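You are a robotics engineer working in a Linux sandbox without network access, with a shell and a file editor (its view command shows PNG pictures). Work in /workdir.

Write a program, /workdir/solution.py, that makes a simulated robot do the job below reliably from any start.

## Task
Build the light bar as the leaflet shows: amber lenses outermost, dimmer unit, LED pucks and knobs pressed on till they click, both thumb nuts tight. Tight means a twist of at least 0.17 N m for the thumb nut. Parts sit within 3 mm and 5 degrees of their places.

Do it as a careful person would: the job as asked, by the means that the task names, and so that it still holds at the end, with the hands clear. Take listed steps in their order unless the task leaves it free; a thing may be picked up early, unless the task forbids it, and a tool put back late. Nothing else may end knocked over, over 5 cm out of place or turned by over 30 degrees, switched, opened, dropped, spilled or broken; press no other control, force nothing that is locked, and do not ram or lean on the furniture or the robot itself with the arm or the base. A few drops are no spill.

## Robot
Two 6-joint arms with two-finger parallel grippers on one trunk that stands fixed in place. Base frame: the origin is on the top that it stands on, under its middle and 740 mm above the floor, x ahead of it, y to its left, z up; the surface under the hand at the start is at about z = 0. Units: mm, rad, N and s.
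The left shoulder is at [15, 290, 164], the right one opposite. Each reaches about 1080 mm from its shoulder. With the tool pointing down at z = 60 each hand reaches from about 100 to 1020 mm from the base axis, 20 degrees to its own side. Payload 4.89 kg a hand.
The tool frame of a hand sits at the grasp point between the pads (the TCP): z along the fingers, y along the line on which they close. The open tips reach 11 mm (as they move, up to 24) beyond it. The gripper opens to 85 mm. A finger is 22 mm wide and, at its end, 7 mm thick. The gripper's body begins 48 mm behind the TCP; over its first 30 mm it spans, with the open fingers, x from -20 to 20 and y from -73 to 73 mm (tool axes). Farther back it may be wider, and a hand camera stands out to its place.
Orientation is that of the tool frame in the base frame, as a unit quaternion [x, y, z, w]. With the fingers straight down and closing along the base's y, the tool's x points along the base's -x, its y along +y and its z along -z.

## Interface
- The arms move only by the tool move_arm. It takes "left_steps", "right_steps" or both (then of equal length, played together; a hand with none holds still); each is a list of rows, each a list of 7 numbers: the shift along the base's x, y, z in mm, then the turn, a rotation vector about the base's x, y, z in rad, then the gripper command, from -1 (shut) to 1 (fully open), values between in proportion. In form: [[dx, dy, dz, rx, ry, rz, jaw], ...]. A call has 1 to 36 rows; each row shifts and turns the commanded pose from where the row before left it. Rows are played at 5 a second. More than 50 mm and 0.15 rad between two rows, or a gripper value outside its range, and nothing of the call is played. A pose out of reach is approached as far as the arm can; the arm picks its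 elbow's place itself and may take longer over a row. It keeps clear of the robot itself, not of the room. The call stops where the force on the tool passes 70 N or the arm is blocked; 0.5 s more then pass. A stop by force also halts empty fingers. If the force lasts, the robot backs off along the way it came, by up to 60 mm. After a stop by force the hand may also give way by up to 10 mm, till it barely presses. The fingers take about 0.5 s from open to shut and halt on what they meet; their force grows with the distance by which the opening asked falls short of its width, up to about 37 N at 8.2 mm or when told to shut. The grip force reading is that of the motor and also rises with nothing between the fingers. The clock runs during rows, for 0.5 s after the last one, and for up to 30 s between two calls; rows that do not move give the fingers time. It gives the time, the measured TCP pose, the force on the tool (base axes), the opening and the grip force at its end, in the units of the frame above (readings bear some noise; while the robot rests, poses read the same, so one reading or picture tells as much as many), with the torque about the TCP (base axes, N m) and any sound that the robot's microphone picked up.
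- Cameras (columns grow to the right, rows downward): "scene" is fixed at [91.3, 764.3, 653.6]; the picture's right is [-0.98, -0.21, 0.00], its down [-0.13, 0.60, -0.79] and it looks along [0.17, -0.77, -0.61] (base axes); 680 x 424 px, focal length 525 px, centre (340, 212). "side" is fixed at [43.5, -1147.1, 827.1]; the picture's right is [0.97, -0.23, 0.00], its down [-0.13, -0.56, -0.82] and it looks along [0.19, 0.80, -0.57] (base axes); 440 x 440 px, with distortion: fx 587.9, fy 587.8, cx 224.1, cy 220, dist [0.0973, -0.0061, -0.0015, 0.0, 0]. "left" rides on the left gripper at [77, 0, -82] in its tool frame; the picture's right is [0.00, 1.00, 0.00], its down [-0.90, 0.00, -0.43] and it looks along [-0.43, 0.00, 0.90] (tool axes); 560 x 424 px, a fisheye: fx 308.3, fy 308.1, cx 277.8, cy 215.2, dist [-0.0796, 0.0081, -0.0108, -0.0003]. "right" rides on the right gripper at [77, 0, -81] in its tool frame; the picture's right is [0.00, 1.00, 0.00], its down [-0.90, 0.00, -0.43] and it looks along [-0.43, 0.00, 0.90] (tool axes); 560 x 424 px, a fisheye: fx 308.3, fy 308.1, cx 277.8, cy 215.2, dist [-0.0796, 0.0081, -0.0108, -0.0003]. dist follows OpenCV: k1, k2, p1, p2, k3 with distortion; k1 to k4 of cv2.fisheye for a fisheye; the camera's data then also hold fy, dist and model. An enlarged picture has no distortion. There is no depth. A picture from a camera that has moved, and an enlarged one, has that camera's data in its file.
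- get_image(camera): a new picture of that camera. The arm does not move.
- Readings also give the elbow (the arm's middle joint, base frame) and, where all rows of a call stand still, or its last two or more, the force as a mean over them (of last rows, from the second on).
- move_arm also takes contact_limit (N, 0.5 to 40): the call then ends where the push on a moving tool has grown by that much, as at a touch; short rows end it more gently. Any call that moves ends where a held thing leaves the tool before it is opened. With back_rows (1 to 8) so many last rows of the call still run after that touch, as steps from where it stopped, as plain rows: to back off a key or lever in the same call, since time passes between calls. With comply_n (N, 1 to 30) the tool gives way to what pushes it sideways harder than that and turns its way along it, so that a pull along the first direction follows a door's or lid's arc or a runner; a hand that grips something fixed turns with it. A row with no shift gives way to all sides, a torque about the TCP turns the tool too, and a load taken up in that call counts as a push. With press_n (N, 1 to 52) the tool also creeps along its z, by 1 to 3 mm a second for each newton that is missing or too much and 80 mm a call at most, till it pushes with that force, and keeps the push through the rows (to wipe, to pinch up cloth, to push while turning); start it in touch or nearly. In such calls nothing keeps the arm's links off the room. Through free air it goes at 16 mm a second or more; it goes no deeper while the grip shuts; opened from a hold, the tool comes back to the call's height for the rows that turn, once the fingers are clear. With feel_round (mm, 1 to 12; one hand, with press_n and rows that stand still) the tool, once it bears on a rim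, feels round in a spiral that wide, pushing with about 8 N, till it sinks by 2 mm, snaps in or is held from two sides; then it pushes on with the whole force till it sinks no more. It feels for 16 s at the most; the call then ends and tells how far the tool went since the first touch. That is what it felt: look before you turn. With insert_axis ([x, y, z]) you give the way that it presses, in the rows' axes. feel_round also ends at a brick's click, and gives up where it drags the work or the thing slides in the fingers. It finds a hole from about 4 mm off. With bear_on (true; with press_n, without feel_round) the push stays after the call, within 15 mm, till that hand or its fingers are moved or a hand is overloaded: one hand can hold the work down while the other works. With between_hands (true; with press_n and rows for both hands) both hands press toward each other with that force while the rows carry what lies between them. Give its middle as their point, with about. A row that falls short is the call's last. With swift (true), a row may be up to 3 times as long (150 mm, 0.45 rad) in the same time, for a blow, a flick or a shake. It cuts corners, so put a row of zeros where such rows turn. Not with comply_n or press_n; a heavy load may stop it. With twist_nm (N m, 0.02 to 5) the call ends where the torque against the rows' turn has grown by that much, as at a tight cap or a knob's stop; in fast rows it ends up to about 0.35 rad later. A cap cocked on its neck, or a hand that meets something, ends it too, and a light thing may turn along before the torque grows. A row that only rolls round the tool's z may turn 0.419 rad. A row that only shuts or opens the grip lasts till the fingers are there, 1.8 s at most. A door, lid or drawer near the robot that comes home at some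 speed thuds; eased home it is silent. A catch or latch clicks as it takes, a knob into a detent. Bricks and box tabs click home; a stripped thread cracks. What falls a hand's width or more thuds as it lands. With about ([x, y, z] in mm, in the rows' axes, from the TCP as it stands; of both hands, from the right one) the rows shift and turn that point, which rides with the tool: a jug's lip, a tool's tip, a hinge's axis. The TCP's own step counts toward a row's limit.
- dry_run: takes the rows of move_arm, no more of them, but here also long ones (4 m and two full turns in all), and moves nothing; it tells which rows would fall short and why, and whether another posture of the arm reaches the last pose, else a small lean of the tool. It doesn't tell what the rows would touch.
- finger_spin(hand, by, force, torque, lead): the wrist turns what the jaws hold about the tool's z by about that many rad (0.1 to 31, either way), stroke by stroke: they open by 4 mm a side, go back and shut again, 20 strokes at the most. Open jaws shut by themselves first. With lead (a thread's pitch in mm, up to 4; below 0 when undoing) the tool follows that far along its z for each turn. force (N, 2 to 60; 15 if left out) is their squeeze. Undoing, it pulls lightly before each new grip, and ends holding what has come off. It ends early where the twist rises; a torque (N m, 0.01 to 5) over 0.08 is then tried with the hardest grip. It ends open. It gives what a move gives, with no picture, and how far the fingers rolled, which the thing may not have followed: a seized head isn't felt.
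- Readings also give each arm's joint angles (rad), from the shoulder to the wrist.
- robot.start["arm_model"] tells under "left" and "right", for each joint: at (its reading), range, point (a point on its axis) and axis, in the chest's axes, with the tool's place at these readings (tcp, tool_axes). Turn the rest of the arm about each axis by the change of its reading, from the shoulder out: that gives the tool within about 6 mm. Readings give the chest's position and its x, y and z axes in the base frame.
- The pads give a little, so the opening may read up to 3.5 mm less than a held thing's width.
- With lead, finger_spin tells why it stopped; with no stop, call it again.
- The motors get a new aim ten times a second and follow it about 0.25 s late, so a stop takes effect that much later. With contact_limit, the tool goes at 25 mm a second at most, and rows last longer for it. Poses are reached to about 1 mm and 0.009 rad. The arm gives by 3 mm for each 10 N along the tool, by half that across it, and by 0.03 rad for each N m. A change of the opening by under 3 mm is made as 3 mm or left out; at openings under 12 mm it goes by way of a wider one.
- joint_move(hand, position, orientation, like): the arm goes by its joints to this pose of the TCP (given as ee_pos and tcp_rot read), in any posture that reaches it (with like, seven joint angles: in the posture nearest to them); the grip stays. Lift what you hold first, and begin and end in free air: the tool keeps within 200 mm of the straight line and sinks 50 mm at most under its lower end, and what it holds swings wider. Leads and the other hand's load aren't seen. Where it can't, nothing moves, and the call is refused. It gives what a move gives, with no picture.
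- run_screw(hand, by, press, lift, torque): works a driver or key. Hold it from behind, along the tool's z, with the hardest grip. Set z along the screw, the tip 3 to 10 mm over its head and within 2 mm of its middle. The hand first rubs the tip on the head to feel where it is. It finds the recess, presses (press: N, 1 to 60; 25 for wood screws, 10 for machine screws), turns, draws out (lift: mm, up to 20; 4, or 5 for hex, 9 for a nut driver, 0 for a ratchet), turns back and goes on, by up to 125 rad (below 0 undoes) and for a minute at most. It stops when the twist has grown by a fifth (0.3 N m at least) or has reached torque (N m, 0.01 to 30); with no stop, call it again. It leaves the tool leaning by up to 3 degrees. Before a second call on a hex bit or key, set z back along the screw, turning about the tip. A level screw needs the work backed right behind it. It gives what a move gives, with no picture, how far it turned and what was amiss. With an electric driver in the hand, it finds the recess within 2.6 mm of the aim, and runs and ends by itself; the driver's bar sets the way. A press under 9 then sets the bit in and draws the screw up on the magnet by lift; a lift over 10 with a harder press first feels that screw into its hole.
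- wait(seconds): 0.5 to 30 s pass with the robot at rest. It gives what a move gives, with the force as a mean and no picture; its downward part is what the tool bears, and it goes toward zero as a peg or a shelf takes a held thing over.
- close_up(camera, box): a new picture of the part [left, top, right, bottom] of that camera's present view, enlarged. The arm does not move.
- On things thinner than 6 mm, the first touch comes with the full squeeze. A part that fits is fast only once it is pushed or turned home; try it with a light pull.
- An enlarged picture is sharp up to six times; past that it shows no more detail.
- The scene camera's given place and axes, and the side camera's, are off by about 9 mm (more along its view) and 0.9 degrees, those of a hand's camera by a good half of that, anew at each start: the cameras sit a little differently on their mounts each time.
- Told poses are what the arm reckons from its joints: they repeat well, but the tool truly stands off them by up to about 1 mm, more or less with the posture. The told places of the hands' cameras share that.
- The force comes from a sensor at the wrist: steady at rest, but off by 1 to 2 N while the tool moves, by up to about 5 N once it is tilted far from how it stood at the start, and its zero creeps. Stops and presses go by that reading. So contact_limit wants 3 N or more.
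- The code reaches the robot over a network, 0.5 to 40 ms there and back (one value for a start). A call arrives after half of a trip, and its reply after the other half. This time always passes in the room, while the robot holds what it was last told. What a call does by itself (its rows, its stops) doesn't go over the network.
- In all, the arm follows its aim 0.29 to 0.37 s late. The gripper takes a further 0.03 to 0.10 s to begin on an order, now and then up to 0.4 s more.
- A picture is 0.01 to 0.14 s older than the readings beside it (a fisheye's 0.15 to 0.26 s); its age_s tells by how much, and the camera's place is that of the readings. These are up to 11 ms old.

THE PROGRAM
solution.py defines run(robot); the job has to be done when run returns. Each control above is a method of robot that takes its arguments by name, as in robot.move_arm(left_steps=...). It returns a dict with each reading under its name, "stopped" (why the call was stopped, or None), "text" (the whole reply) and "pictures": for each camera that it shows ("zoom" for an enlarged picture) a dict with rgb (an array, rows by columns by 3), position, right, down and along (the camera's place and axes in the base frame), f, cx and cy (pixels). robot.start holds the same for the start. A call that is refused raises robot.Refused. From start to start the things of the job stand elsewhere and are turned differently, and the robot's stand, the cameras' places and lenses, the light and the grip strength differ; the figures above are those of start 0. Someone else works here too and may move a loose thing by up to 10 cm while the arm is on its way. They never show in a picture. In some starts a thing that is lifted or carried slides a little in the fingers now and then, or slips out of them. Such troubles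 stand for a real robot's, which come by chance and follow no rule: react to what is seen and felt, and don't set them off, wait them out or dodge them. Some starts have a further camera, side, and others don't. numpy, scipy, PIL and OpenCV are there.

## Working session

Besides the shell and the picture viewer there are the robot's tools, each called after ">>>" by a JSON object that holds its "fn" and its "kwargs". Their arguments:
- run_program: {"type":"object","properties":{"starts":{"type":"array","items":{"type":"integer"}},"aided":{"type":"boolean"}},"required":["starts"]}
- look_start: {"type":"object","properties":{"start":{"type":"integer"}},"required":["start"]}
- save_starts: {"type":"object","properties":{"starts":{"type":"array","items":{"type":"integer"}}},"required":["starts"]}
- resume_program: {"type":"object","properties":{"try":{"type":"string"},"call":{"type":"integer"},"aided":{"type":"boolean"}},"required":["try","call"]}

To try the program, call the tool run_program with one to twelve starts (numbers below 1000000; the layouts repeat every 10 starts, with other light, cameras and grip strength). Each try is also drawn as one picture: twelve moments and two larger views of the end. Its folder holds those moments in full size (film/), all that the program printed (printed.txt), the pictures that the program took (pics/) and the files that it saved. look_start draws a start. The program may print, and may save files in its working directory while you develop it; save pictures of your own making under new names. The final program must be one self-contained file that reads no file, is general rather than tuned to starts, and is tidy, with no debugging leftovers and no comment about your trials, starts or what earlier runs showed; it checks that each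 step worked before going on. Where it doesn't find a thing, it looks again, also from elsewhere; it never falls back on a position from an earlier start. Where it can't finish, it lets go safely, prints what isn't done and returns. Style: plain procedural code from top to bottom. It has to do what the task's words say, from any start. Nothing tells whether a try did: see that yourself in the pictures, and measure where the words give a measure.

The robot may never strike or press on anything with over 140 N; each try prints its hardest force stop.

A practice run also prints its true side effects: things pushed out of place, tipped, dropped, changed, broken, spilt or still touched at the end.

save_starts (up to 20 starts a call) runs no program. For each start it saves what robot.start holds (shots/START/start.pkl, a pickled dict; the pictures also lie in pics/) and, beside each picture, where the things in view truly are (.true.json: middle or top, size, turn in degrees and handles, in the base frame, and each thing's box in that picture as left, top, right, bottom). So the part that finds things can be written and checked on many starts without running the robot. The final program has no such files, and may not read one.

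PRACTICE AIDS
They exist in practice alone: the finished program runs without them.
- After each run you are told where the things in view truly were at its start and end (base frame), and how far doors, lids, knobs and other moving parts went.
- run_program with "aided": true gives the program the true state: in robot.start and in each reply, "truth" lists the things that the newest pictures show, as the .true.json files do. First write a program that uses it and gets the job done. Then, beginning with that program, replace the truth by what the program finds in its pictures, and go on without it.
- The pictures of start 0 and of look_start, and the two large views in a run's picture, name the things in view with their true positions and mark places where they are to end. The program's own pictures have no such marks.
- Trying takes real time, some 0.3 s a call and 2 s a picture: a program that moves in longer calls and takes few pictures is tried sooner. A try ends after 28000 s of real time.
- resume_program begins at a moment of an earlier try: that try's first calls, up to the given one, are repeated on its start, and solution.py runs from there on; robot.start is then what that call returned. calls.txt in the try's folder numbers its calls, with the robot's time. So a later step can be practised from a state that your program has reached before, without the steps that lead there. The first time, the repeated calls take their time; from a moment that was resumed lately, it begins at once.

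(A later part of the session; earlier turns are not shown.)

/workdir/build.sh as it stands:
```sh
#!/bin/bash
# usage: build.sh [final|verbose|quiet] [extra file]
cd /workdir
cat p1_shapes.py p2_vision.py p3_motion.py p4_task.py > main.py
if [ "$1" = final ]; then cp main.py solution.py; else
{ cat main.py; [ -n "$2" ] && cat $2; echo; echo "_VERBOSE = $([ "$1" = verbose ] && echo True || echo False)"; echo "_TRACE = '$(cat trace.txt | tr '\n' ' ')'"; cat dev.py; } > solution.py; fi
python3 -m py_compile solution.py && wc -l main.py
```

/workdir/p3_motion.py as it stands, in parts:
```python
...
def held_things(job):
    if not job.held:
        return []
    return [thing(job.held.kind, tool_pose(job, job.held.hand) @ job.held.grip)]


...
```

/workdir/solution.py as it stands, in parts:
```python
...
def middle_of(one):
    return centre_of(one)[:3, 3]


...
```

```bash
cd /workdir && cat p4_task.py
```

```text
# ---------------------------------------------------------------- planning

def bearer_of(job, step):
    """The thing on the bar that takes a step's part."""
    place = apply(job.bar[0].pose, (step.x, 0, step.z))
    return min((one for one in job.bar if one.kind == step.on), key=lambda one: norm(one.pose[:3, 3] - place))


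def seat_of(job, step):
    seat = job.bar[0].pose @ frame((step.x, 0, step.z))
    if step.on != "heat sink":
        seat[:2, 3] = bearer_of(job, step).pose[:2, 3]
    return seat


def placing_pose(seat, spin, grip):
    return seat @ upright((0, 0, 0), spin) @ inv(grip)


def grip_width(kind, grip):
    return width_of(thing(kind, grip), np.array([0, 1, 0]))


def plan_placing(job, hand, kind, grip, seat):
    """The turn of a gripped part on a seat that leaves the gripper most room, or None."""
    options = [Record(tool=placing_pose(seat, spin, grip), width=grip_width(kind, grip) + 12, cost=0, spin=spin)
               for spin in (YAWS if SHAPES[kind].is_round else (0, np.pi))]
    best = roomiest(job, hand, options, seat[:3, 3])
    return best and best.spin


def upright_lean(grip):
    """The lean of the tool at which a gripped part is upright; held by its ends, it never is."""
    return np.arctan2(grip[0, 2], -grip[2, 2]) if abs(grip[1, 2]) < 0.7 else np.pi / 2


def resting_lean(grip):
    """The lean at which to set a gripped part down: upright if the tool can, else lying, else head down."""
    leans = wrapped(upright_lean(grip) + np.array([0, 90, -90, 180]) * DEGREE)
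    return next(lean for lean in leans if -42 * DEGREE < lean < 66 * DEGREE)


def resting_tilt(grip):
    return tilt_of(pointing_down((0, 0, 0), 0, resting_lean(grip)) @ grip)


def suits(kind, grip):
    """Whether a part can be fitted as it is held. A nut has to sit on the axis about which the wrist turns."""
    if fingertip_height(inv(grip), grip_width(kind, grip)) < SHAPES[kind].tips - 2.5:
        return False
    if kind == "thumb nut":
        return abs(upright_lean(grip)) < 3 * DEGREE and norm(grip[:2, 3]) < 1.8
    return -26 * DEGREE < upright_lean(grip) < 50 * DEGREE


def squared(kind, grip):
    """How a part sits once the pads have turned it square to them."""
    across = grip[1, :3]
    square = across * (1, 1, 0) if SHAPES[kind].is_round and abs(across[2]) < 0.7 else np.round(across)
    return grip @ nudge(SHAPES[kind].solids[0][0], np.r_[0, 0, 0, np.cross(square, across)])


def grasp_yaws(part):
    """The yaws at which the pads meet a part about squarely."""
    model = SHAPES[part.kind]
    x, y, z = part.pose[:3, :3].T
    if model.is_round and norm(z[:2]) < 0.35:
        return YAWS
    axes = (np.cross(UP, z), z) if model.is_round else (y,) if model.radius > OPEN else (x, y)
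    return [np.arctan2(-axis[0], axis[1]) + turn for axis in axes if abs(axis[2]) < 0.35 for turn in (0, np.pi)]


def grasp_pose(part, yaw, lean, lift, aside):
    """The tool pose that sets the lowest corner of the fingertips at the part's gripping height.

    On a fallen part they also stay short of the side on which it is to be set down.
    """
    middle, across = middle_of(part), heading(yaw + np.pi / 2)
    place = middle + aside * heading(yaw)
    place += across * (extent(part, across) - width_of(part, across) / 2 - across @ middle)
    place[2] = part.pose[2, 3] + SHAPES[part.kind].tips
    if not stands(part):
        place[2] = max(middle[2] - max(9, 22 * abs(np.sin(lean))), base_of(part)[2] + 2)
    tips = pointing_down(place + (14 + lift) * UP, yaw, lean) @ frame((14 - 11 * abs(np.sin(lean))) / np.cos(lean) * UP)
    if not stands(part):
        rest = resting_lean(inv(tips) @ part.pose)
        down = tips[:3, :3] @ (-np.sin(rest), 0, np.cos(rest))
        excess = down @ tips[:3, 3] + 11 * abs(np.sin(rest)) + 1.5 - extent(part, down)
        tips[:3, 3] -= max(excess, 0) * down
    return tips @ frame(-tip_reach(width_of(part, across)) * UP)


def grasp_options(job, hand, part, lean):
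    """Grasps at a lean that take no tray's rim between the fingers.

    One costs more if it leaves the part unrighted, twists it, holds little of it, meets what it
    lies on, was blocked before, or puts something between the part and the camera.
    """
    pose, size = solids_of([part])[0]
    axis = apply(pose, np.linspace(-1, 1, 41)[:, None] * size[2] * UP)
    others = solids_of(without(job.bar, part) + job.loose)
    beneath = [solid for solid in others if gap(base_of(part)[None], [solid])[0] < 1.5]
    rims = walls_of(job.trays)
    asides = (0, 6, -6) if stands(part) else (0, 6, -6, 9, -9)
    options = []
    for yaw in grasp_yaws(part):
        width = width_of(part, heading(yaw + np.pi / 2))
        pinch = points_on([block(11, width / 2 + 7, tip_reach(width) - 38, tip_reach(width))])
        camera = raised(grasp_pose(part, yaw, lean, 0, 0), 2 * size[2] + 10) @ job.camera_in_tool[hand]
        is_hidden = not unhidden(camera, axis[20:21], others)[0]
        for lift, aside in (*product((0, 3), asides), (6, 0)):
            tool = grasp_pose(part, yaw, lean, lift, aside)
            grip = inv(tool) @ part.pose
            twist = norm(turn_of(squared(part.kind, grip) @ inv(grip)))
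            x, _, z = apply(inv(tool), axis).T
            bite = 2 * size[2] * np.mean((np.abs(x) < 11) & (z < tip_reach(width)))
            clash = -gap(apply(tool, pinch), beneath).min(initial=0)
            misses = sum(norm(apply(tool, (0, 20, 0)) - spot) < 12 for spot in job.misses)
            cost = (4 * resting_tilt(grip) + 10 * twist + 0.5 * max(0, 8 - bite) + 3 * (clash + misses + is_hidden)
                    + abs(lean) + 0.6 * (lift + abs(aside)))
            if bite > 2.5 and gap(apply(tool, pinch), rims).min() > 0:
                options.append(Record(tool=tool, width=width + 12, cost=cost, yaw=yaw, style=(lean, lift, aside)))
    return options


def plan_grasp(job, part, step):
    """The most upright grasp from which a part can be fitted, else the best one for setting it down, or None."""
    hands, others = nearest_first(middle_of(part)), []
    for hand in hands:
        make_room(job, hand)
        for lean in np.r_[0:61:7.5, -30, -37.5] * DEGREE:
            grasp = roomiest(job, hand, grasp_options(job, hand, part, lean), base_of(part))
            if grasp:
                grip = squared(part.kind, inv(grasp.tool) @ part.pose)
                if suits(part.kind, grip) and plan_placing(job, hand, part.kind, grip, seat_of(job, step)) is not None:
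                    return grasp
                others.append(grasp)
    return min(others, key=lambda grasp: grasp.rank + 2 * hands.index(grasp.hand), default=None)


# ---------------------------------------------------------------- handling a part

def close_on(job, hand, part, goal):
    """Lowers the open fingers round a part and shuts them; True if they hold something of its width."""
    above = raised(goal, tool_pose(job, hand)[2, 3] - goal[2, 3] - 4)
    if not move(job, hand, [above, goal], 2.5, contact_limit=4):
        if not is_at(job, hand, goal, 4):
            job.misses += list(apply(goal, [(0, 20, 0), (0, -20, 0)]))
            return False
        move(job, hand, [raised(tool_pose(job, hand), 2)])
    width = width_of(part, goal[:3, 1])
    if 0.85 * width - 4 < open_to(job, hand, 0) < width + 2:
        return True
    open_to(job, hand, width + 12)
    return False


def pick(job, part, step):
    """Grips a loose part, or brings the list up to date if it lies otherwise."""
    job.loose = without(job.loose, part)
    grasp = plan_grasp(job, part, step)
    if not grasp:
        return
    hand = grasp.hand
    make_room(job, hand)
    set_jaw(job, hand, grasp.width)
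    clear = extent(part, UP) + 10 - fingertip_height(grasp.tool, grasp.width - 12)
    if not travel(job, hand, raised(grasp.tool, max(CARRY_HEIGHT - base_of(part)[2], clear))):
        return
    move(job, hand, [raised(grasp.tool, clear)], 5, contact_limit=6)
    seen = look_at_part(job, hand, part) or part.is_sure and thing(part.kind, part.pose)
    yaws = [yaw for yaw in grasp_yaws(seen or part) if abs(wrapped(yaw - grasp.yaw)) < 0.2]
    if not seen:
        job.not_there.append(part)
    elif not yaws or seen.pose[:3, 2] @ part.pose[:3, 2] < 0.97:
        job.loose.insert(0, seen)
    elif close_on(job, hand, seen, grasp_pose(seen, yaws[0], *grasp.style)):
        grip = squared(part.kind, inv(tool_pose(job, hand)) @ seen.pose)
        job.held = Record(kind=part.kind, hand=hand, grip=grip, width=opening(job, hand))
        job.is_home = False
        return
    else:
        job.loose.append(seen)
    rise(job, hand)


def let_go(job):
    hand = job.held.hand
    open_to(job, hand, opening(job, hand) + 12)
    job.held = None
    rise(job, hand)


def free_spots(job, room):
    """Places on the bench with about so much room round them, those that both hands reach first."""
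    places = np.stack(np.meshgrid(np.arange(230, 440, 15), np.arange(-600, 601, 15), [8]), -1).reshape(-1, 3)
    places = places[gap(places, obstacles(job)) > 35]
    tall = POST + job.backdrop + solids_of(job.bar + job.loose)
    costs = norm(places[:, :2] - (380, 0), axis=1) + 10 * np.maximum(room - gap(places, tall), 0)
    return [np.array([x, y, floor_at(job, (x, y))]) for x, y, _ in places[np.argsort(costs)]]


def can_be_righted(job, hand, part):
    """Whether a hand can take a lying part so that it may set it down upright."""
    options = [option for lean in (-30, 60) for option in grasp_options(job, hand, part, lean * DEGREE)
               if not any(option.style[1:]) and resting_tilt(inv(option.tool) @ part.pose) < 0.1]
    return roomiest(job, hand, options, base_of(part)) is not None


def plan_set_down(job):
    """A tool pose that rests the held part on a free spot, as nearly upright as the grip allows, or None."""
    held = job.held
    lying = abs(np.cos(resting_tilt(held.grip))) < 0.7
    for choosy in (lying, False):
        for spot in free_spots(job, 120 if lying else 50)[:240:6]:
            options = []
            for yaw in YAWS:
                tool = pointing_down(spot, yaw, resting_lean(held.grip))
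                tool = frame(spot - base_of(thing(held.kind, tool @ held.grip))) @ tool
                part = thing(held.kind, tool @ held.grip)
                is_free = gap(footprint(part), obstacles(job)).min() > 10
                if is_free and (not choosy or can_be_righted(job, held.hand, part)):
                    options.append(Record(tool=tool, width=held.width + 12, cost=0))
            best = roomiest(job, held.hand, options, spot)
            if best:
                return best.tool
    return None


def set_down(job):
    """Puts the held part down, to be taken anew."""
    held = job.held
    hand = held.hand
    rise(job, hand)
    if not still_holds(job):
        return
    look_at_held(job)
    goal = plan_set_down(job)
    if goal is not None and travel(job, hand, raised(goal, CARRY_HEIGHT)):
        if move(job, hand, [raised(goal, 14)], 5, contact_limit=6):
            move(job, hand, [raised(goal, -6)], 1.0, contact_limit=4)
        if still_holds(job):
            job.loose.insert(0, loose_part(job, held.kind, goal @ held.grip, 0))
            let_go(job)


def hover_by_seat(job, step):
    """Brings the held part next to its seat and measures the seat; gives the part's turn on it."""
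    held = job.held
    for _ in range(3):
        seat = seat_of(job, step)
        spin = plan_placing(job, held.hand, step.kind, held.grip, seat)
        if spin is None:
            return None
        above = raised(placing_pose(seat, spin, held.grip), CARRY_HEIGHT - seat[2, 3])
        aside = seat[:3, 1] * np.sign(seat[0, 1]) * 100 if step.kind == "cover" else above[:3, 0] * (-25, -25, 0)
        travel(job, held.hand, frame(aside) @ above)
        if not still_holds(job):
            return None
        view = look_at_bar(job, held.hand, seat[:3, 3])
        if view:
            bearer = bearer_of(job, step)
            if step.on != "heat sink":
                others = without(job.bar, bearer) + held_things(job)
                result = fit(view, [bearer], others, bearer.pose, LOOSE_FIT, 1.2)
                if result.support > 0.6:
                    bearer.pose[:2, 3] = result.pose[:2, 3]
            return spin
        find_bar(job, [held.hand])
    return None


def work_in(job, step):
    """Works the held part, under a light push, past a peg's end or a lens's edge on which it has caught."""
    hand = job.held.hand
    if step.on == "peg":
        stand_still(job, hand, 3, press_n=10, feel_round=2, insert_axis=[0, 0, -1])
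    elif step.kind == "cover":
        way = [(0, 0, 0), *(1.3 * heading(eighth * np.pi / 4) for eighth in range(17)), (0, 0, 0)]
        play(job, hand, [shift + [0, 0, 0, job.jaw[hand]] for shift in np.diff(way, axis=0).tolist()], press_n=8)


def lower_onto_seat(job, step):
    """Sets the held part into its seat; True if it went in as deep as it should."""
    held = job.held
    hand = held.hand
    for offset in ((0, 0), (0, 0), (0.9, 0), (-0.9, 0), (0, 0.9), (0, -0.9)):
        rise(job, hand)
        spin = hover_by_seat(job, step) if still_holds(job) and suits(step.kind, held.grip) else None
        if spin is None:
            return False
        seat = seat_of(job, step) @ frame((*offset, 0))
        move(job, hand, [raised(placing_pose(seat, spin, held.grip), CARRY_HEIGHT - seat[2, 3])])
        move(job, hand, [raised(placing_pose(seat, spin, held.grip), step.entry + 8)], 5, contact_limit=6)
        if not (still_holds(job) and look_at_held(job) and suits(step.kind, held.grip)):
            return False
        goal = placing_pose(seat, spin, held.grip)
        move(job, hand, [raised(goal, step.entry + 3)], 3, contact_limit=6)
        touched = not move(job, hand, [raised(goal, -6)], 1.0, contact_limit=10)
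        if touched and tool_pose(job, hand)[2, 3] - goal[2, 3] > step.rest:
            work_in(job, step)
        if not still_holds(job):
            return False
        if touched and tool_pose(job, hand)[2, 3] - goal[2, 3] < step.rest or is_fast(job):
            return True
    return False


def tighten(job):
    """Screws the held nut down till it takes the torque without turning on. The bar may slide along with the hand."""
    hand = job.held.hand
    start = tool_pose(job, hand)
    for _ in range(8):
        note(job, job.robot.finger_spin(hand=hand, by=31, force=20, torque=NUT_TORQUE, lead=1.0))
        job.is_home = "rose to the torque asked" in job.reply["text"] and job.reply["fingers rolled"] < 0.5
        if job.is_home:
            job.bar = shifted(job.bar, frame(change_between(start, tool_pose(job, hand))[:3] * (1, 1, 0)))
            return


def press_home(job, hand, step):
    """Pushes a part straight down with the fingertips till it clicks."""
    seat = seat_of(job, step)
    width = 14 if step.kind == "dimmer unit" else 0
    top = apply(seat, (0, 0, SHAPES[step.kind].face + 2 + tip_reach(width)))
    options = [Record(tool=pointing_down(top, yaw_of(seat) + turn), width=width, cost=abs(np.sin(turn)))
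               for turn in (YAWS if SHAPES[step.kind].is_round else (0, np.pi))]
    for hand in (hand, HANDS[hand == "left"]):
        make_room(job, hand)
        best = roomiest(job, hand, options, seat[:3, 3])
        if best:
            break
    else:
        return
    goal = best.tool
    set_jaw(job, hand, width)
    if not travel(job, hand, raised(goal, max(CARRY_HEIGHT + 28 - goal[2, 3], 15))):
        return
    for force in (34, 48):
        if not job.is_home:
            move(job, hand, [raised(goal, 6)], 5, contact_limit=6)
            move(job, hand, [raised(goal, -5)], 1.0, contact_limit=4)
            stand_still(job, hand, 12, press_n=force)
            move(job, hand, [raised(tool_pose(job, hand), 0.35 * force + 6)], 5)
    rise(job, hand)


def inspect(job, hand, step, least_support):
    """Looks at a step's seat from the side; gives the part that is seen there, or None, and whether it sits well."""
    tool = tool_pose(job, hand)
    if np.pi - tilt_of(tool) > 10 * DEGREE:
        outward = np.sign(tool[:2, 1] @ (tool[:2, 3] - job.foot[hand]))
        move(job, hand, [tool @ frame((0, 70 * outward, 0))])
    height = step.rest / 2 if step.fixing and not job.is_home else 0
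    job.bar.append(thing(step.kind, raised(seat_of(job, step), height)))
    view = look_at_bar(job, hand, apply(job.bar[-1].pose, (0, 0, SHAPES[step.kind].face / 2)))
    part = job.bar.pop()
    if not view:
        find_bar(job, [hand])
        return None, False
    others = job.bar if step.kind != "cover" else []
    result = fit(view, [part], others, part.pose, ASKEW, 2.0)
    if result.support < least_support or not has_tint(view, thing(step.kind, result.pose)):
        return None, False
    points = visible_edges(view, [part], others)[:, :3]
    strays = norm(project(view, apply(result.shift, points)) - project(view, points), axis=1)
    return thing(step.kind, result.pose), strays.max() < 2.0 * pixels_per_mm(view, part.pose[:3, 3])


# ---------------------------------------------------------------- the job

def stud_room(job, pose):
    """How far the studs of the heat sink at a pose stay from the post and from the arms' feet."""
    studs = [apply(pose, (x, 0, 0))[:2] for x in STUDS]
    return min(min(norm(stud), norm(stud - foot) - 25) for stud in studs for foot in job.foot.values())


def plan_sliding(job):
    """A pose for the heat sink, close to where it stands, that leaves the hands room at its studs."""
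    start = job.bar[0].pose
    others = walls_of(job.trays) + solids_of(job.loose)
    best = Record(pose=start, worth=stud_room(job, start) + 20)
    for x, y, turn in product(range(0, 36, 7), (-14, 0, 14), range(-21, 22, 3)):
        pose = frame((x, y, 0)) @ start @ upright((0, 0, 0), turn * DEGREE)
        worth = min(stud_room(job, pose), 205) - 0.1 * np.hypot(x, y) - 0.2 * abs(turn)
        if worth > best.worth and gap(footprint(thing("heat sink", pose)), others).min() > 12:
            best = Record(pose=pose, worth=worth)
    return best.pose


def slide_sink(job, goal):
    """Slides the bare heat sink to a pose, unless it is there."""
    for hand in 2 * nearest_first(goal[:3, 3]):
        sink = job.bar[0]
        if norm(change_between(sink.pose, goal) * (1, 1, 1, 140, 140, 140)) < 8:
            return
        make_room(job, hand)
        grasp = roomiest(job, hand, grasp_options(job, hand, sink, 0), base_of(sink))
        if not grasp:
            continue
        set_jaw(job, hand, grasp.width)
        if travel(job, hand, raised(grasp.tool, CARRY_HEIGHT)) and close_on(job, hand, sink, grasp.tool):
            start = tool_pose(job, hand)
            move(job, hand, [raised(goal @ inv(sink.pose) @ start, 1)], 2, contact_limit=20)
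            shift = tool_pose(job, hand) @ inv(start)
            job.bar = shifted(job.bar, upright((*shift[:2, 3], 0), yaw_of(shift)))
            open_to(job, hand, grasp.width)
        rise(job, hand)
        if not look_at_bar(job, hand, apply(job.bar[0].pose, (0, 0, PLATE))):
            find_bar(job, HANDS)


def add_to_bar(job, step):
    job.bar.append(thing(step.kind, seat_of(job, step)))
    if step.kind == "dimmer unit":
        job.bar += [thing("peg", job.bar[0].pose @ frame((x, 0, SHAFT_TOP))) for x in SHAFTS]


def claim_seat(job, step, place):
    """Makes the free seat of its kind at a place the step's own; False if there is none."""
    for other in job.steps:
        if other.kind == step.kind and norm(seat_of(job, other)[:2, 3] - place[:2]) < 12:
            step.x, other.x = other.x, step.x
            return True
    return False


def fell_into_seat(job, step):
    """Looks whether a lost part stands in a free seat of its kind, and claims that; gives the hand that saw it."""
    for other in [other for other in job.steps if other.kind == step.kind]:
        view = look_down_on(job, seat_of(job, other)[:3, 3], 70)
        part, sits_well = inspect(job, view.hand, other, 0.78) if view else (None, False)
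        part = sits_well and look_at_part(job, view.hand, part)
        if part and stands(part) and claim_seat(job, step, middle_of(part)):
            return view.hand
    return None


def bring_to_seat(job, step):
    """One attempt to get a part into a step's seat; gives the hand that is there then, or None."""
    if not still_holds(job) and is_missing(job, step.kind):
        hand = job.lost_at and fell_into_seat(job, step)
        if hand:
            return hand
        survey(job)
    for part in [part for part in job.loose if part.kind == step.kind and not job.held][:1]:
        pick(job, part, step)
        if job.held and part.pose[2, 3] > PLATE / 2 and is_fast(job):
            if suits(step.kind, job.held.grip) and claim_seat(job, step, middle_of(part)):
                job.is_home = step.fixing == "click"
                return job.held.hand
            job.not_there.append(part)
            let_go(job)
    if still_holds(job) and lower_onto_seat(job, step):
        return job.held.hand
    if still_holds(job):
        set_down(job)
    return None


def install(job, step):
    """Fits one part; True once it is seen in its seat, and has clicked or is tight where it must."""
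    job.is_home, job.lost_at = False, []
    for _ in range(16):
        hand = bring_to_seat(job, step)
        if not hand:
            continue
        if job.held:
            if step.fixing == "screw":
                tighten(job)
            let_go(job)
        part, sits_well = inspect(job, hand, step, 0.6)
        if sits_well and step.fixing == "click" and not job.is_home:
            press_home(job, hand, step)
        if sits_well and (job.is_home or not step.fixing):
            add_to_bar(job, step)
            return True
        if part:
            job.loose.insert(0, part)
        else:
            job.lost_at.insert(0, seat_of(job, step)[:2, 3])
    return False


def leaflet_steps():
    """Each part in the leaflet's order: what takes it, its places along the bar, its height,
    how far above that it begins to go in and may come to rest, and how it is fixed."""
    table = [("dimmer unit", "heat sink", (0.0,), PLATE, 5, 4.5, "click"),
             ("LED puck", "heat sink", RINGS, PLATE, 4, 3.5, "click"),
             ("reflector cup", "heat sink", RINGS, PLATE, 5, 1.8, None),
             ("amber lens", "reflector cup", RINGS[::3], PLATE + 28.5, 6, 2.5, None),
             ("opal lens", "reflector cup", RINGS[1:3], PLATE + 28.5, 6, 2.5, None),
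             ("spacer sleeve", "peg", STUDS, PLATE, 55, 4, None),
             ("cover", "heat sink", (0.0,), PLATE, 12, 1, None),
             ("thumb nut", "peg", STUDS, PLATE + 46, 9, 8, "screw"),
             ("knob", "peg", SHAFTS, PLATE + 47, 9, 5, "click")]
    return [Record(kind=kind, on=on, x=x, z=z, entry=entry, rest=rest, fixing=fixing)
            for kind, on, places, z, entry, rest, fixing in table for x in places]


def new_job(robot):
    start = robot.start
    job = Record(robot=robot, reply=start, steps=leaflet_steps(), loose=[], trays=[], backdrop=[], surveys=0,
                 not_there=[], misses=[], lost_at=[], held=None, is_home=False, tare=0.0,
                 jaw={}, aim={}, foot={}, mount={}, camera_in_tool={})
    bare_sink = [thing("heat sink", np.eye(4))] + [thing("peg", frame((x, 0, STUD_TOP))) for x in STUDS]
    job.bar = shifted(bare_sink, upright((0, 0, 0), np.pi / 2))
    for hand in HANDS:
        job.jaw[hand] = 1.0
        job.aim[hand] = tool_pose(job, hand)
        job.foot[hand] = np.array(start["arm_model"][hand]["point"][0][:2]) + start["chest position"][:2]
        job.mount[hand] = np.eye(4)
        job.camera_in_tool[hand] = inv(tool_pose(job, hand)) @ camera_pose(start["pictures"][hand])
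    return job


def build(job):
    """Works through the leaflet, taking each step off the list when it is done."""
    for hand in HANDS:
        park(job, hand)
    if not find_bar(job, HANDS):
        print("The heat sink was not found.")
        return
    for hand in HANDS:
        if not (calibrate(job, hand) or find_bar(job, HANDS) and calibrate(job, hand)):
            print(f"The {hand} camera could not be calibrated.")
            return
    survey(job)
    slide_sink(job, plan_sliding(job))
    while job.steps and install(job, job.steps[0]):
        job.steps.pop(0)


def run(robot):
    job = new_job(robot)
    try:
        build(job)
    except robot.Refused as refusal:
        print("A call was refused:", refusal)
    if still_holds(job):
        set_down(job)
    for hand in HANDS:
        park(job, hand)
    if job.steps:
        print("Not done:", ", ".join(step.kind for step in job.steps))
    else:
        print("The light bar is built.")
```

```bash
cd /workdir && cat p3_motion.py
```

```text
# ---------------------------------------------------------------- moving

def note(job, reply):
    job.reply = reply
    job.is_home |= "snap" in reply["text"] or "click" in reply["text"]


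def tool_pose(job, hand):
    return frame(job.reply[f"{hand}_ee_pos"], Rotation.from_quat(job.reply[f"{hand}_tcp_rot"]).as_rotvec())


def opening(job, hand):
    return job.reply[f"{hand}_gripper_width"]


def is_at(job, hand, goal, tolerance):
    return norm(change_between(tool_pose(job, hand), goal) * (1, 1, 1, 80, 80, 80)) < tolerance


def rows_through(job, hand, poses, step, turn_step):
    start = job.aim[hand] if is_at(job, hand, job.aim[hand], 2) else tool_pose(job, hand)
    rows = []
    for pose in poses:
        change = change_between(start, pose)
        count = int(max(norm(change[:3]) / step, norm(change[3:]) / turn_step)) + 1
        rows += [(change / count).tolist() + [job.jaw[hand]]] * count
        start = pose
    return rows


def play(job, hand, rows, **options):
    """Plays rows; True if nothing stopped them."""
    for first in range(0, len(rows), 36):
        note(job, job.robot.move_arm(**{f"{hand}_steps": rows[first:first + 36]}, **options))
        if job.reply["stopped"]:
            return False
    return True


def move(job, hand, poses, step=30.0, **options):
    """Moves through poses. The joints go in small steps, so the aim is averaged with the reading."""
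    done = play(job, hand, rows_through(job, hand, poses, step, 0.12), **options)
    error = 0.3 * change_between(poses[-1], tool_pose(job, hand))
    job.aim[hand] = frame(turn=error[3:]) @ poses[-1]
    job.aim[hand][:3, 3] = poses[-1][:3, 3] + error[:3]
    return done


def stand_still(job, hand, count, **options):
    return play(job, hand, [[0.0] * 6 + [job.jaw[hand]]] * count, **options)


def set_jaw(job, hand, width):
    """Sets the opening for the moves to come."""
    job.jaw[hand] = float(np.clip(2 * width / OPEN - 1, -1, 1))


def open_to(job, hand, width):
    set_jaw(job, hand, width)
    stand_still(job, hand, 3)
    return opening(job, hand)


def bearing(job, hand, pose):
    """The direction from the arm's foot to a pose."""
    x, y = pose[:2, 3] - job.foot[hand]
    return np.arctan2(y, x)


def arc_to(job, hand, goal):
    """Poses on the way round the arm's foot, with the wrist turning inside its range."""
    ends = (tool_pose(job, hand), goal)
    polar = np.array([(norm(end[:2, 3] - job.foot[hand]), bearing(job, hand, end), end[2, 3],
                       wrapped(yaw_of(end) - bearing(job, hand, end))) for end in ends])
    swing = polar[1, 1] + polar[1, 3] - polar[0, 1] - polar[0, 3]
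    lean = turn_of(upright((0, 0, 0), -swing) @ goal @ inv(ends[0]))
    poses = []
    for share in np.linspace(0, 1, 7)[1:-1]:
        radius, angle, z, _ = polar[0] + share * (polar[1] - polar[0])
        pose = upright((0, 0, 0), share * swing) @ frame(turn=share * lean) @ ends[0]
        pose[:3, 3] = np.array([*job.foot[hand], z]) + radius * heading(angle)
        while gap(points_on(gripper_solids(pose, OPEN)), job.backdrop).min() < 10:
            pose = raised(pose, 20)
        poses.append(pose)
    return poses + [goal]


def travel(job, hand, goal):
    return move(job, hand, arc_to(job, hand, goal)) and is_at(job, hand, goal, 5)


def can_reach(job, hand, above, goal):
    """Whether the arm gets to a goal by way of a pose above it, with more to spare while empty."""
    inward = heading(bearing(job, hand, goal)) * (-2 if job.held else -8)
    poses = arc_to(job, hand, above) + [goal, frame(inward) @ goal, frame(inward) @ above]
    reply = job.robot.dry_run(**{f"{hand}_steps": rows_through(job, hand, poses, 1000, 3)})
    return "would fall short" not in reply["text"]


def held_things(job):
    if not job.held:
        return []
    return [thing(job.held.kind, tool_pose(job, job.held.hand) @ job.held.grip)]


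def still_holds(job):
    """Whether the part is still between the fingers; if not, notes where it was lost."""
    if job.held and opening(job, job.held.hand) < 0.5 * job.held.width:
        job.lost_at.insert(0, middle_of(held_things(job)[0])[:2])
        job.held = None
    return job.held is not None


def force_at_rest(job, hand):
    note(job, job.robot.wait(seconds=0.5))
    return job.reply[f"{hand}_contact_force"][2]


def is_fast(job):
    """Tries the held part with a light pull; True, with the hand back where it was, if it doesn't come away."""
    hand = job.held.hand
    start = tool_pose(job, hand)
    move(job, hand, [raised(start, 8)], 2)
    if force_at_rest(job, hand) > job.tare - 3.5:
        return False
    move(job, hand, [start], 2)
    return True


def rise(job, hand):
    """Lifts the fingertips, and what they hold, above everything on the table."""
    for _ in range(3):
        tool = tool_pose(job, hand)
        lowest = tool[2, 3] - 28
        if still_holds(job) and job.held.hand == hand:
            lowest = base_of(held_things(job)[0])[2]
        if lowest < CARRY_HEIGHT - 3:
            move(job, hand, [raised(tool, by) for by in (2, 6, 14, max(CARRY_HEIGHT - lowest, 14))], 20)


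def side_of(hand):
    return 1 if hand == "left" else -1


def park(job, hand):
    goal = pointing_down((340, 400 * side_of(hand), 340), 0, 10 * DEGREE)
    if not is_at(job, hand, goal, 10):
        rise(job, hand)
        travel(job, hand, goal)


def make_room(job, hand):
    """Readies a hand for travel, with the other one out of its way."""
    rise(job, hand)
    park(job, HANDS[hand == "left"])


def nearest_first(point):
    return sorted(HANDS, key=lambda hand: -side_of(hand) * point[1])


def obstacles(job):
    return POST + job.backdrop + walls_of(job.trays) + solids_of(job.bar + job.loose)


def forearm_height(job, hand, tool):
    """The height of the forearm's end, which dips as the tool points away from the arm's foot."""
    wrist = tool @ frame((0, 0, -242))
    skew = np.arcsin(min(133 / norm(wrist[:2, 3] - job.foot[hand]), 1))
    outward = heading(bearing(job, hand, wrist) + side_of(hand) * skew)
    return wrist[2, 3] - 100 * np.sin(np.arctan2(outward @ tool[:3, 2], -tool[2, 2]))


def roomiest(job, hand, options, point):
    """Of options, each a tool pose, an opening and a cost, the best reachable one for work at a point."""
    solids = [solid for solid in obstacles(job) if 1.5 < gap(point[None], [solid])[0] < 300]
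    ranked = []
    for option in options:
        twist = abs(wrapped(yaw_of(option.tool) - bearing(job, hand, option.tool) + 0.25 * side_of(hand)))
        if twist < 2.6 and forearm_height(job, hand, option.tool) > 128:
            room = gap(points_on(gripper_solids(option.tool, option.width)), solids).min()
            if room > 1.5:
                ranked.append(Record(**vars(option), hand=hand, rank=option.cost + twist + 0.5 * max(0, 8 - room)))
    for option in sorted(ranked, key=lambda option: option.rank)[:12]:
        if can_reach(job, hand, raised(option.tool, CARRY_HEIGHT - point[2]), option.tool):
            return option
    return None


# ---------------------------------------------------------------- looking

def camera_pose(picture):
    axes = np.c_[picture["right"], picture["down"], picture["along"]]
    return frame(picture["position"], Rotation.from_matrix(axes).as_rotvec())


def take_view(job, hand, point, radius):
    """An enlarged picture of what lies within radius of a point."""
    job.tare = force_at_rest(job, hand)
    optics = job.robot.start["pictures"][hand]
    tool = tool_pose(job, hand)
    x, y, z = apply(inv(tool @ job.camera_in_tool[hand] @ job.mount[hand]), point)
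    off_axis = np.arctan2(np.hypot(x, y), z)
    bent = off_axis * (1 + optics["dist"][0] * off_axis ** 2)
    middle = np.array([x, y]) / max(np.hypot(x, y), 1e-6) * bent * optics["f"]
    half = np.clip(optics["f"] * np.arctan(radius / norm((x, y, z))), 47, 170)
    size = np.array(optics["rgb"].shape[1::-1])
    middle = np.clip(middle + (optics["cx"], optics["cy"]), half, size - half)
    box = [int(value) for value in (*(middle - half), *(middle + half))]
    picture = job.robot.close_up(camera=hand, box=box)["pictures"]["zoom"]
    image = cv2.GaussianBlur(picture["rgb"].astype(np.float32), (0, 0), 0.8)
    return Record(image=image, camera=camera_pose(picture) @ job.mount[hand], f=picture["f"],
                  centre=np.array([picture["cx"], picture["cy"]]) - 0.5,
                  noise=1 + 2 * np.median(norm(np.diff(image, axis=1), axis=2)),
                  hand=hand, gripper=gripper_solids(tool, opening(job, hand)))


def view_from(job, hand, point, yaw, lean, distance, radius):
    """Aims the hand's camera at a point and takes a view."""
    camera = pointing_down((0, 0, 0), yaw, lean) @ job.camera_in_tool[hand]
    travel(job, hand, pointing_down(point - distance * camera[:3, 2] - camera[:3, 3], yaw, lean))
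    return take_view(job, hand, point, radius)


def overview(job, hand, x, y):
    """A wide view of the table round a spot."""
    make_room(job, hand)
    if not job.held:
        set_jaw(job, hand, OPEN)
    travel(job, hand, pointing_down((x + 70, y, 350), 0, 10 * DEGREE))
    return take_view(job, hand, (x, y, 0), 240)


def look_down_on(job, point, radius, unlike=None):
    """A view of a point from above, and from another side than an earlier view; None if no hand gets there."""
    for hand in nearest_first(point):
        options = []
        for yaw in YAWS[::2]:
            for back in (20, 60, 100):
                tool = pointing_down(point + back * heading(yaw) + 1.7 * radius * UP, yaw)
                apart = norm((tool @ job.camera_in_tool[hand] - unlike.camera)[:2, 3]) if unlike else 0
                options.append(Record(tool=tool, width=OPEN, cost=back / 50 - min(apart, 90) / 20))
        make_room(job, hand)
        set_jaw(job, hand, OPEN)
        best = roomiest(job, hand, options, point)
        if best and travel(job, hand, best.tool):
            return take_view(job, hand, point, radius)
    return None


def find_bar(job, hands):
    """Seeks the bar, as far as it is built, in wide views; True if it is found."""
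    lead = next((one for one in job.bar if one.kind == "cover"), job.bar[0])
    for x, y in ((290, 60), (290, 230), (290, -230), (400, 0)):
        for hand in hands:
            view = overview(job, hand, x, y * side_of(hand))
            guess = upright((x, y * side_of(hand), 0), yaw_of(lead.pose)) @ inv(job.bar[0].pose)
            group = shifted([lead] + without(job.bar, lead), guess)
            for result in locate(view, group, held_things(job), 260, np.pi / 2, UNSURE):
                pose = upright((*result.pose[:2, 3], lead.pose[2, 3]), yaw_of(result.pose))
                job.bar = shifted(job.bar, pose @ inv(lead.pose))
                return True
    return False


def calibrate(job, hand):
    """Finds how the camera sits on its mount, from views of the heat sink from several sides."""
    make_room(job, hand)
    sink = job.bar[0]
    samples = []
    for twist, lean in ((0, 35), (70, 0), (0, 0), (-70, 0), (-70, 30)):
        yaw = bearing(job, hand, sink.pose) - twist * DEGREE * side_of(hand)
        view = view_from(job, hand, apply(sink.pose, (0, 0, PLATE)), yaw, lean * DEGREE, 250, 120)
        for result in locate(view, [sink], [], 30, 0.06, UNSURE)[:1]:
            samples.append((view.camera, inv(view.camera) @ result.pose))

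    def poses(x):
        return sink.pose @ upright(x[:3], x[3] / 100), frame(x[4:7], x[7:] / 100)

    def errors(x):
        pose, mount = poses(x)
        return np.ravel([change_between(pose, camera @ mount @ seen) / np.repeat((0.4, 0.003), 3)
                         for camera, seen in samples])

    if len(samples) < 4:
        return False
    spread = (10, 10, 0.5, 10, 6, 6, 6, 0.6, 0.6, 0.6)
    x = least_squares(lambda x: np.r_[errors(x), x / spread], np.zeros(10), loss="soft_l1").x
    if np.median(np.abs(errors(x))) > 2:
        return False
    pose, mount = poses(x)
    job.bar = shifted(job.bar, raised(pose, -pose[2, 3]) @ inv(sink.pose))
    job.mount[hand] = job.mount[hand] @ mount
    return True


def floor_at(job, place):
    in_tray = gap(np.array([[*place[:2], TRAY_FLOOR]]), job.trays)[0] < 0
    return TRAY_FLOOR if in_tray else 0.0


def loose_part(job, kind, pose, support):
    """A part at a measured pose, set on the floor if it is about there. A sleeve is the same either way up."""
    if kind == "spacer sleeve" and pose[2, 2] < -0.5:
        pose = pose @ frame(SHAPES[kind].face * UP, (np.pi, 0, 0))
    base = base_of(thing(kind, pose))
    height = base[2] - floor_at(job, base)
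    return thing(kind, raised(pose, -height if height < 3.5 else 0), support > 0.75)


def is_missing(job, kind):
    return sum(part.kind == kind for part in job.loose) < sum(step.kind == kind for step in job.steps)


def sightings(job, kind, place):
    """Parts of a kind, on the floor or on other things near a place, that two views agree on."""
    known = job.bar + job.loose
    bulky = [one for one in known if SHAPES[one.kind].radius > 10]
    levels = {25 * round((one.pose[2, 3] + SHAPES[one.kind].face) / 25) for one in bulky
              if gap(np.array([[*place, middle_of(one)[2]]]), solids_of([one]))[0] < 30}
    points = [np.array([*place, level]) for level in levels - {0} | {floor_at(job, place)}]
    first = look_down_on(job, np.mean(points, axis=0), SHAPES[kind].radius + 55)
    second = first and look_down_on(job, np.mean(points, axis=0), SHAPES[kind].radius + 55, first)
    found = []
    for view, other in ((first, second), (second, first)) if second else ():
        for result in sum((identify(view, kind, point, known, 45) for point in points), []):
            seen = thing(kind, result.pose)
            check = fit(other, [seen], known, centre_of(seen), ASKEW, 2.5)
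            letdowns = sum(norm(middle_of(one) - middle_of(seen)) < 12 for one in job.not_there)
            fits_in = kind == "cover" or gap(middle_of(seen)[None], solids_of(bulky))[0] > 1
            if check.support > 0.6 and fits_in and not would_hide(view, seen, known):
                found.append(Record(pose=check.pose, score=(result.score + check.score) / (1 + letdowns),
                                    support=min(result.support, check.support), letdowns=letdowns))
    return best_first(found)


def seek(job, kind, views):
    """Looks closely where a fallen part may lie: under its fall, at patches of its tint, along the bar."""
    model = SHAPES[kind]
    spots = patches(views, model.tint, POST + job.backdrop + solids_of(job.bar + job.loose))
    spots = [pose[:2, 3] for pose, (a, b, _) in sorted(spots, key=lambda patch: -min(patch[1][:2]))
             if min(a, b) > 3 and max(a, b) < model.radius + 60 and pose[0, 3] > 100]
    along_bar = [apply(job.bar[0].pose, (x, 0, 0))[:2] for x in (28, -28, 84, -84, 140, -140)]
    found = []
    for place in spots[:1] + job.lost_at[:1] + spots[1:8] + along_bar:
        found = best_first(found + sightings(job, kind, place))
        if found and found[0].support > 0.8 and not found[0].letdowns:
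            break
    if found:
        job.loose.insert(0, loose_part(job, kind, found[0].pose, found[0].support))
    return bool(found)


def survey(job):
    """Lists the trays and the loose parts anew, from wide views of the bench that differ each time."""
    dx, dy, _ = 50 * min(job.surveys, 1) * heading(2.4 * job.surveys)
    job.surveys += 1
    spots = [(hand, 300 + dx, (y + dy) * side_of(hand)) for hand in HANDS for y in (400, 130)]
    views = [overview(job, *spot) for spot in spots]
    job.trays = [(pose, size) for pose, size in patches(views, BLUE, []) if min(size[:2]) > 100]
    kinds = list(dict.fromkeys(step.kind for step in job.steps))
    found = []
    for view, (_, x, y) in zip(views, spots):
        for kind in kinds:
            guess = thing(kind, upright((x, y, 0 if kind == "cover" else TRAY_FLOOR), np.pi / 2))
            results = locate(view, [guess], job.bar, 240, np.pi / 2, count=10 if SHAPES[kind].is_round else 2)
            found += [(result.score, kind, result.pose) for result in results]
    job.loose = []
    for _, kind, pose in sorted(found, key=lambda entry: -entry[0]):
        place = np.array([*pose[:2, 3], floor_at(job, pose[:3, 3])])
        taken = job.backdrop + solids_of(job.bar + job.loose + [one for one in job.not_there if one.kind == kind])
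        if is_missing(job, kind) and gap(place[None] + 5 * UP, taken)[0] > 5:
            job.loose.append(thing(kind, upright(place, yaw_of(pose))))
    job.backdrop = job.backdrop or backdrop_of(patches(views, GREY, solids_of(job.bar + job.loose)))
    for kind in kinds:
        while is_missing(job, kind):
            if not seek(job, kind, views):
                break


def look_at_bar(job, hand, point):
    """Measures anew where the bar stands; gives the view, or None if the bar isn't there."""
    view = take_view(job, hand, point, 85)
    bar = shifted(job.bar, frame((0, 0, -job.bar[0].pose[2, 3])))
    others = job.loose + held_things(job)
    for slack in (2.5, 6):
        result = fit(view, bar, others, upright(point), STANDING, slack)
        place = apply(result.shift, point)
        if result.support > 0.52 and abs(place[2] - point[2]) < 3:
            job.bar = shifted(bar, upright(place, yaw_of(result.shift)) @ frame(-point))
            return view
    return None


def look_at_part(job, hand, part):
    """Measures anew where and which way up a part lies; gives it so, or None if it isn't there."""
    model = SHAPES[part.kind]
    view = take_view(job, hand, middle_of(part), min(max(model.radius, model.face / 2) + 22, 110))
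    others = job.bar + job.loose
    found = locate(view, [part], others, 8, 0.1) if stands(part) else []
    found = found or locate(view, [part], others, 8, 0.1, ANYHOW)
    rivals = identify(view, part.kind, base_of(part), others, 12)
    if found:
        rivals = [rival for rival in rivals
                  if rival.score > found[0].score + 4 and rival.pose[:3, 2] @ part.pose[:3, 2] < 0.98]
    for best in (rivals + found)[:1]:
        if best.support > 0.65:
            return loose_part(job, part.kind, best.pose, best.support)
    return None


def look_at_held(job):
    """Measures anew how the part sits in the fingers; False if it isn't seen there."""
    held = job.held
    model = SHAPES[held.kind]
    if held.kind == "cover":
        middle, radius = apply(tool_pose(job, held.hand), (60, 0, -5)), 80
    else:
        middle = apply(held_things(job)[0].pose, (0, 0, model.face / 2))
        radius = np.hypot(model.radius, model.face / 2) + 8
    view = take_view(job, held.hand, middle, radius)
    tool, part = tool_pose(job, held.hand), held_things(job)[0]
    pads = tool @ frame((tip_reach(held.width) - 7) * UP)
    best = fit(view, [part], job.bar, pads, GRIPPED, 1.5)
    if best.support < 0.8:
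        for drop, tilt in product((0, 4, 8, 12), (0, -12, 12, -24, 24)):
            slid = shifted([part], raised(nudge(pads, np.array([0, 0, 0, 0, tilt * DEGREE, 0])), -drop))
            for result in locate(view, slid, job.bar, 10, 0, GRIPPED, 1, pads):
                if result.score > best.score + 8:
                    best = result
    if best.support > 0.6:
        held.grip = inv(tool) @ best.pose
    return best.support > 0.6
```

```bash
cd /workdir && python3 - <<'E'
s=open('p3_motion.py').read()
old='''        job.lost_at.insert(0, middle_of(held_things(job)[0])[:2])
        job.held = None
'''
new='''        print(f"The {job.held.kind} slipped out of the fingers.")
        job.lost_at.insert(0, middle_of(held_things(job)[0])[:2])
        job.held = None
'''
assert s.count(old)==1
open('p3_motion.py','w').write(s.replace(old,new))
E
./build.sh final && mkdir -p old/v7 && cp p?_*.py solution.py old/v7/ && diff old/v6/p3_motion.py p3_motion.py; grep -n "print(" solution.py; grep -n "open(" solution.py
```

```text
1579 main.py
108a109
>         print(f"The {job.held.kind} slipped out of the fingers.")
261:def footprint(one):
704:        print(f"The {job.held.kind} slipped out of the fingers.")
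1251:                is_free = gap(footprint(part), obstacles(job)).min() > 10
1416:        if worth > best.worth and gap(footprint(thing("heat sink", pose)), others).min() > 12:
1552:        print("The heat sink was not found.")
1556:            print(f"The {hand} camera could not be calibrated.")
1569:        print("A call was refused:", refusal)
1575:        print("Not done:", ", ".join(step.kind for step in job.steps))
1577:        print("The light bar is built.")
```

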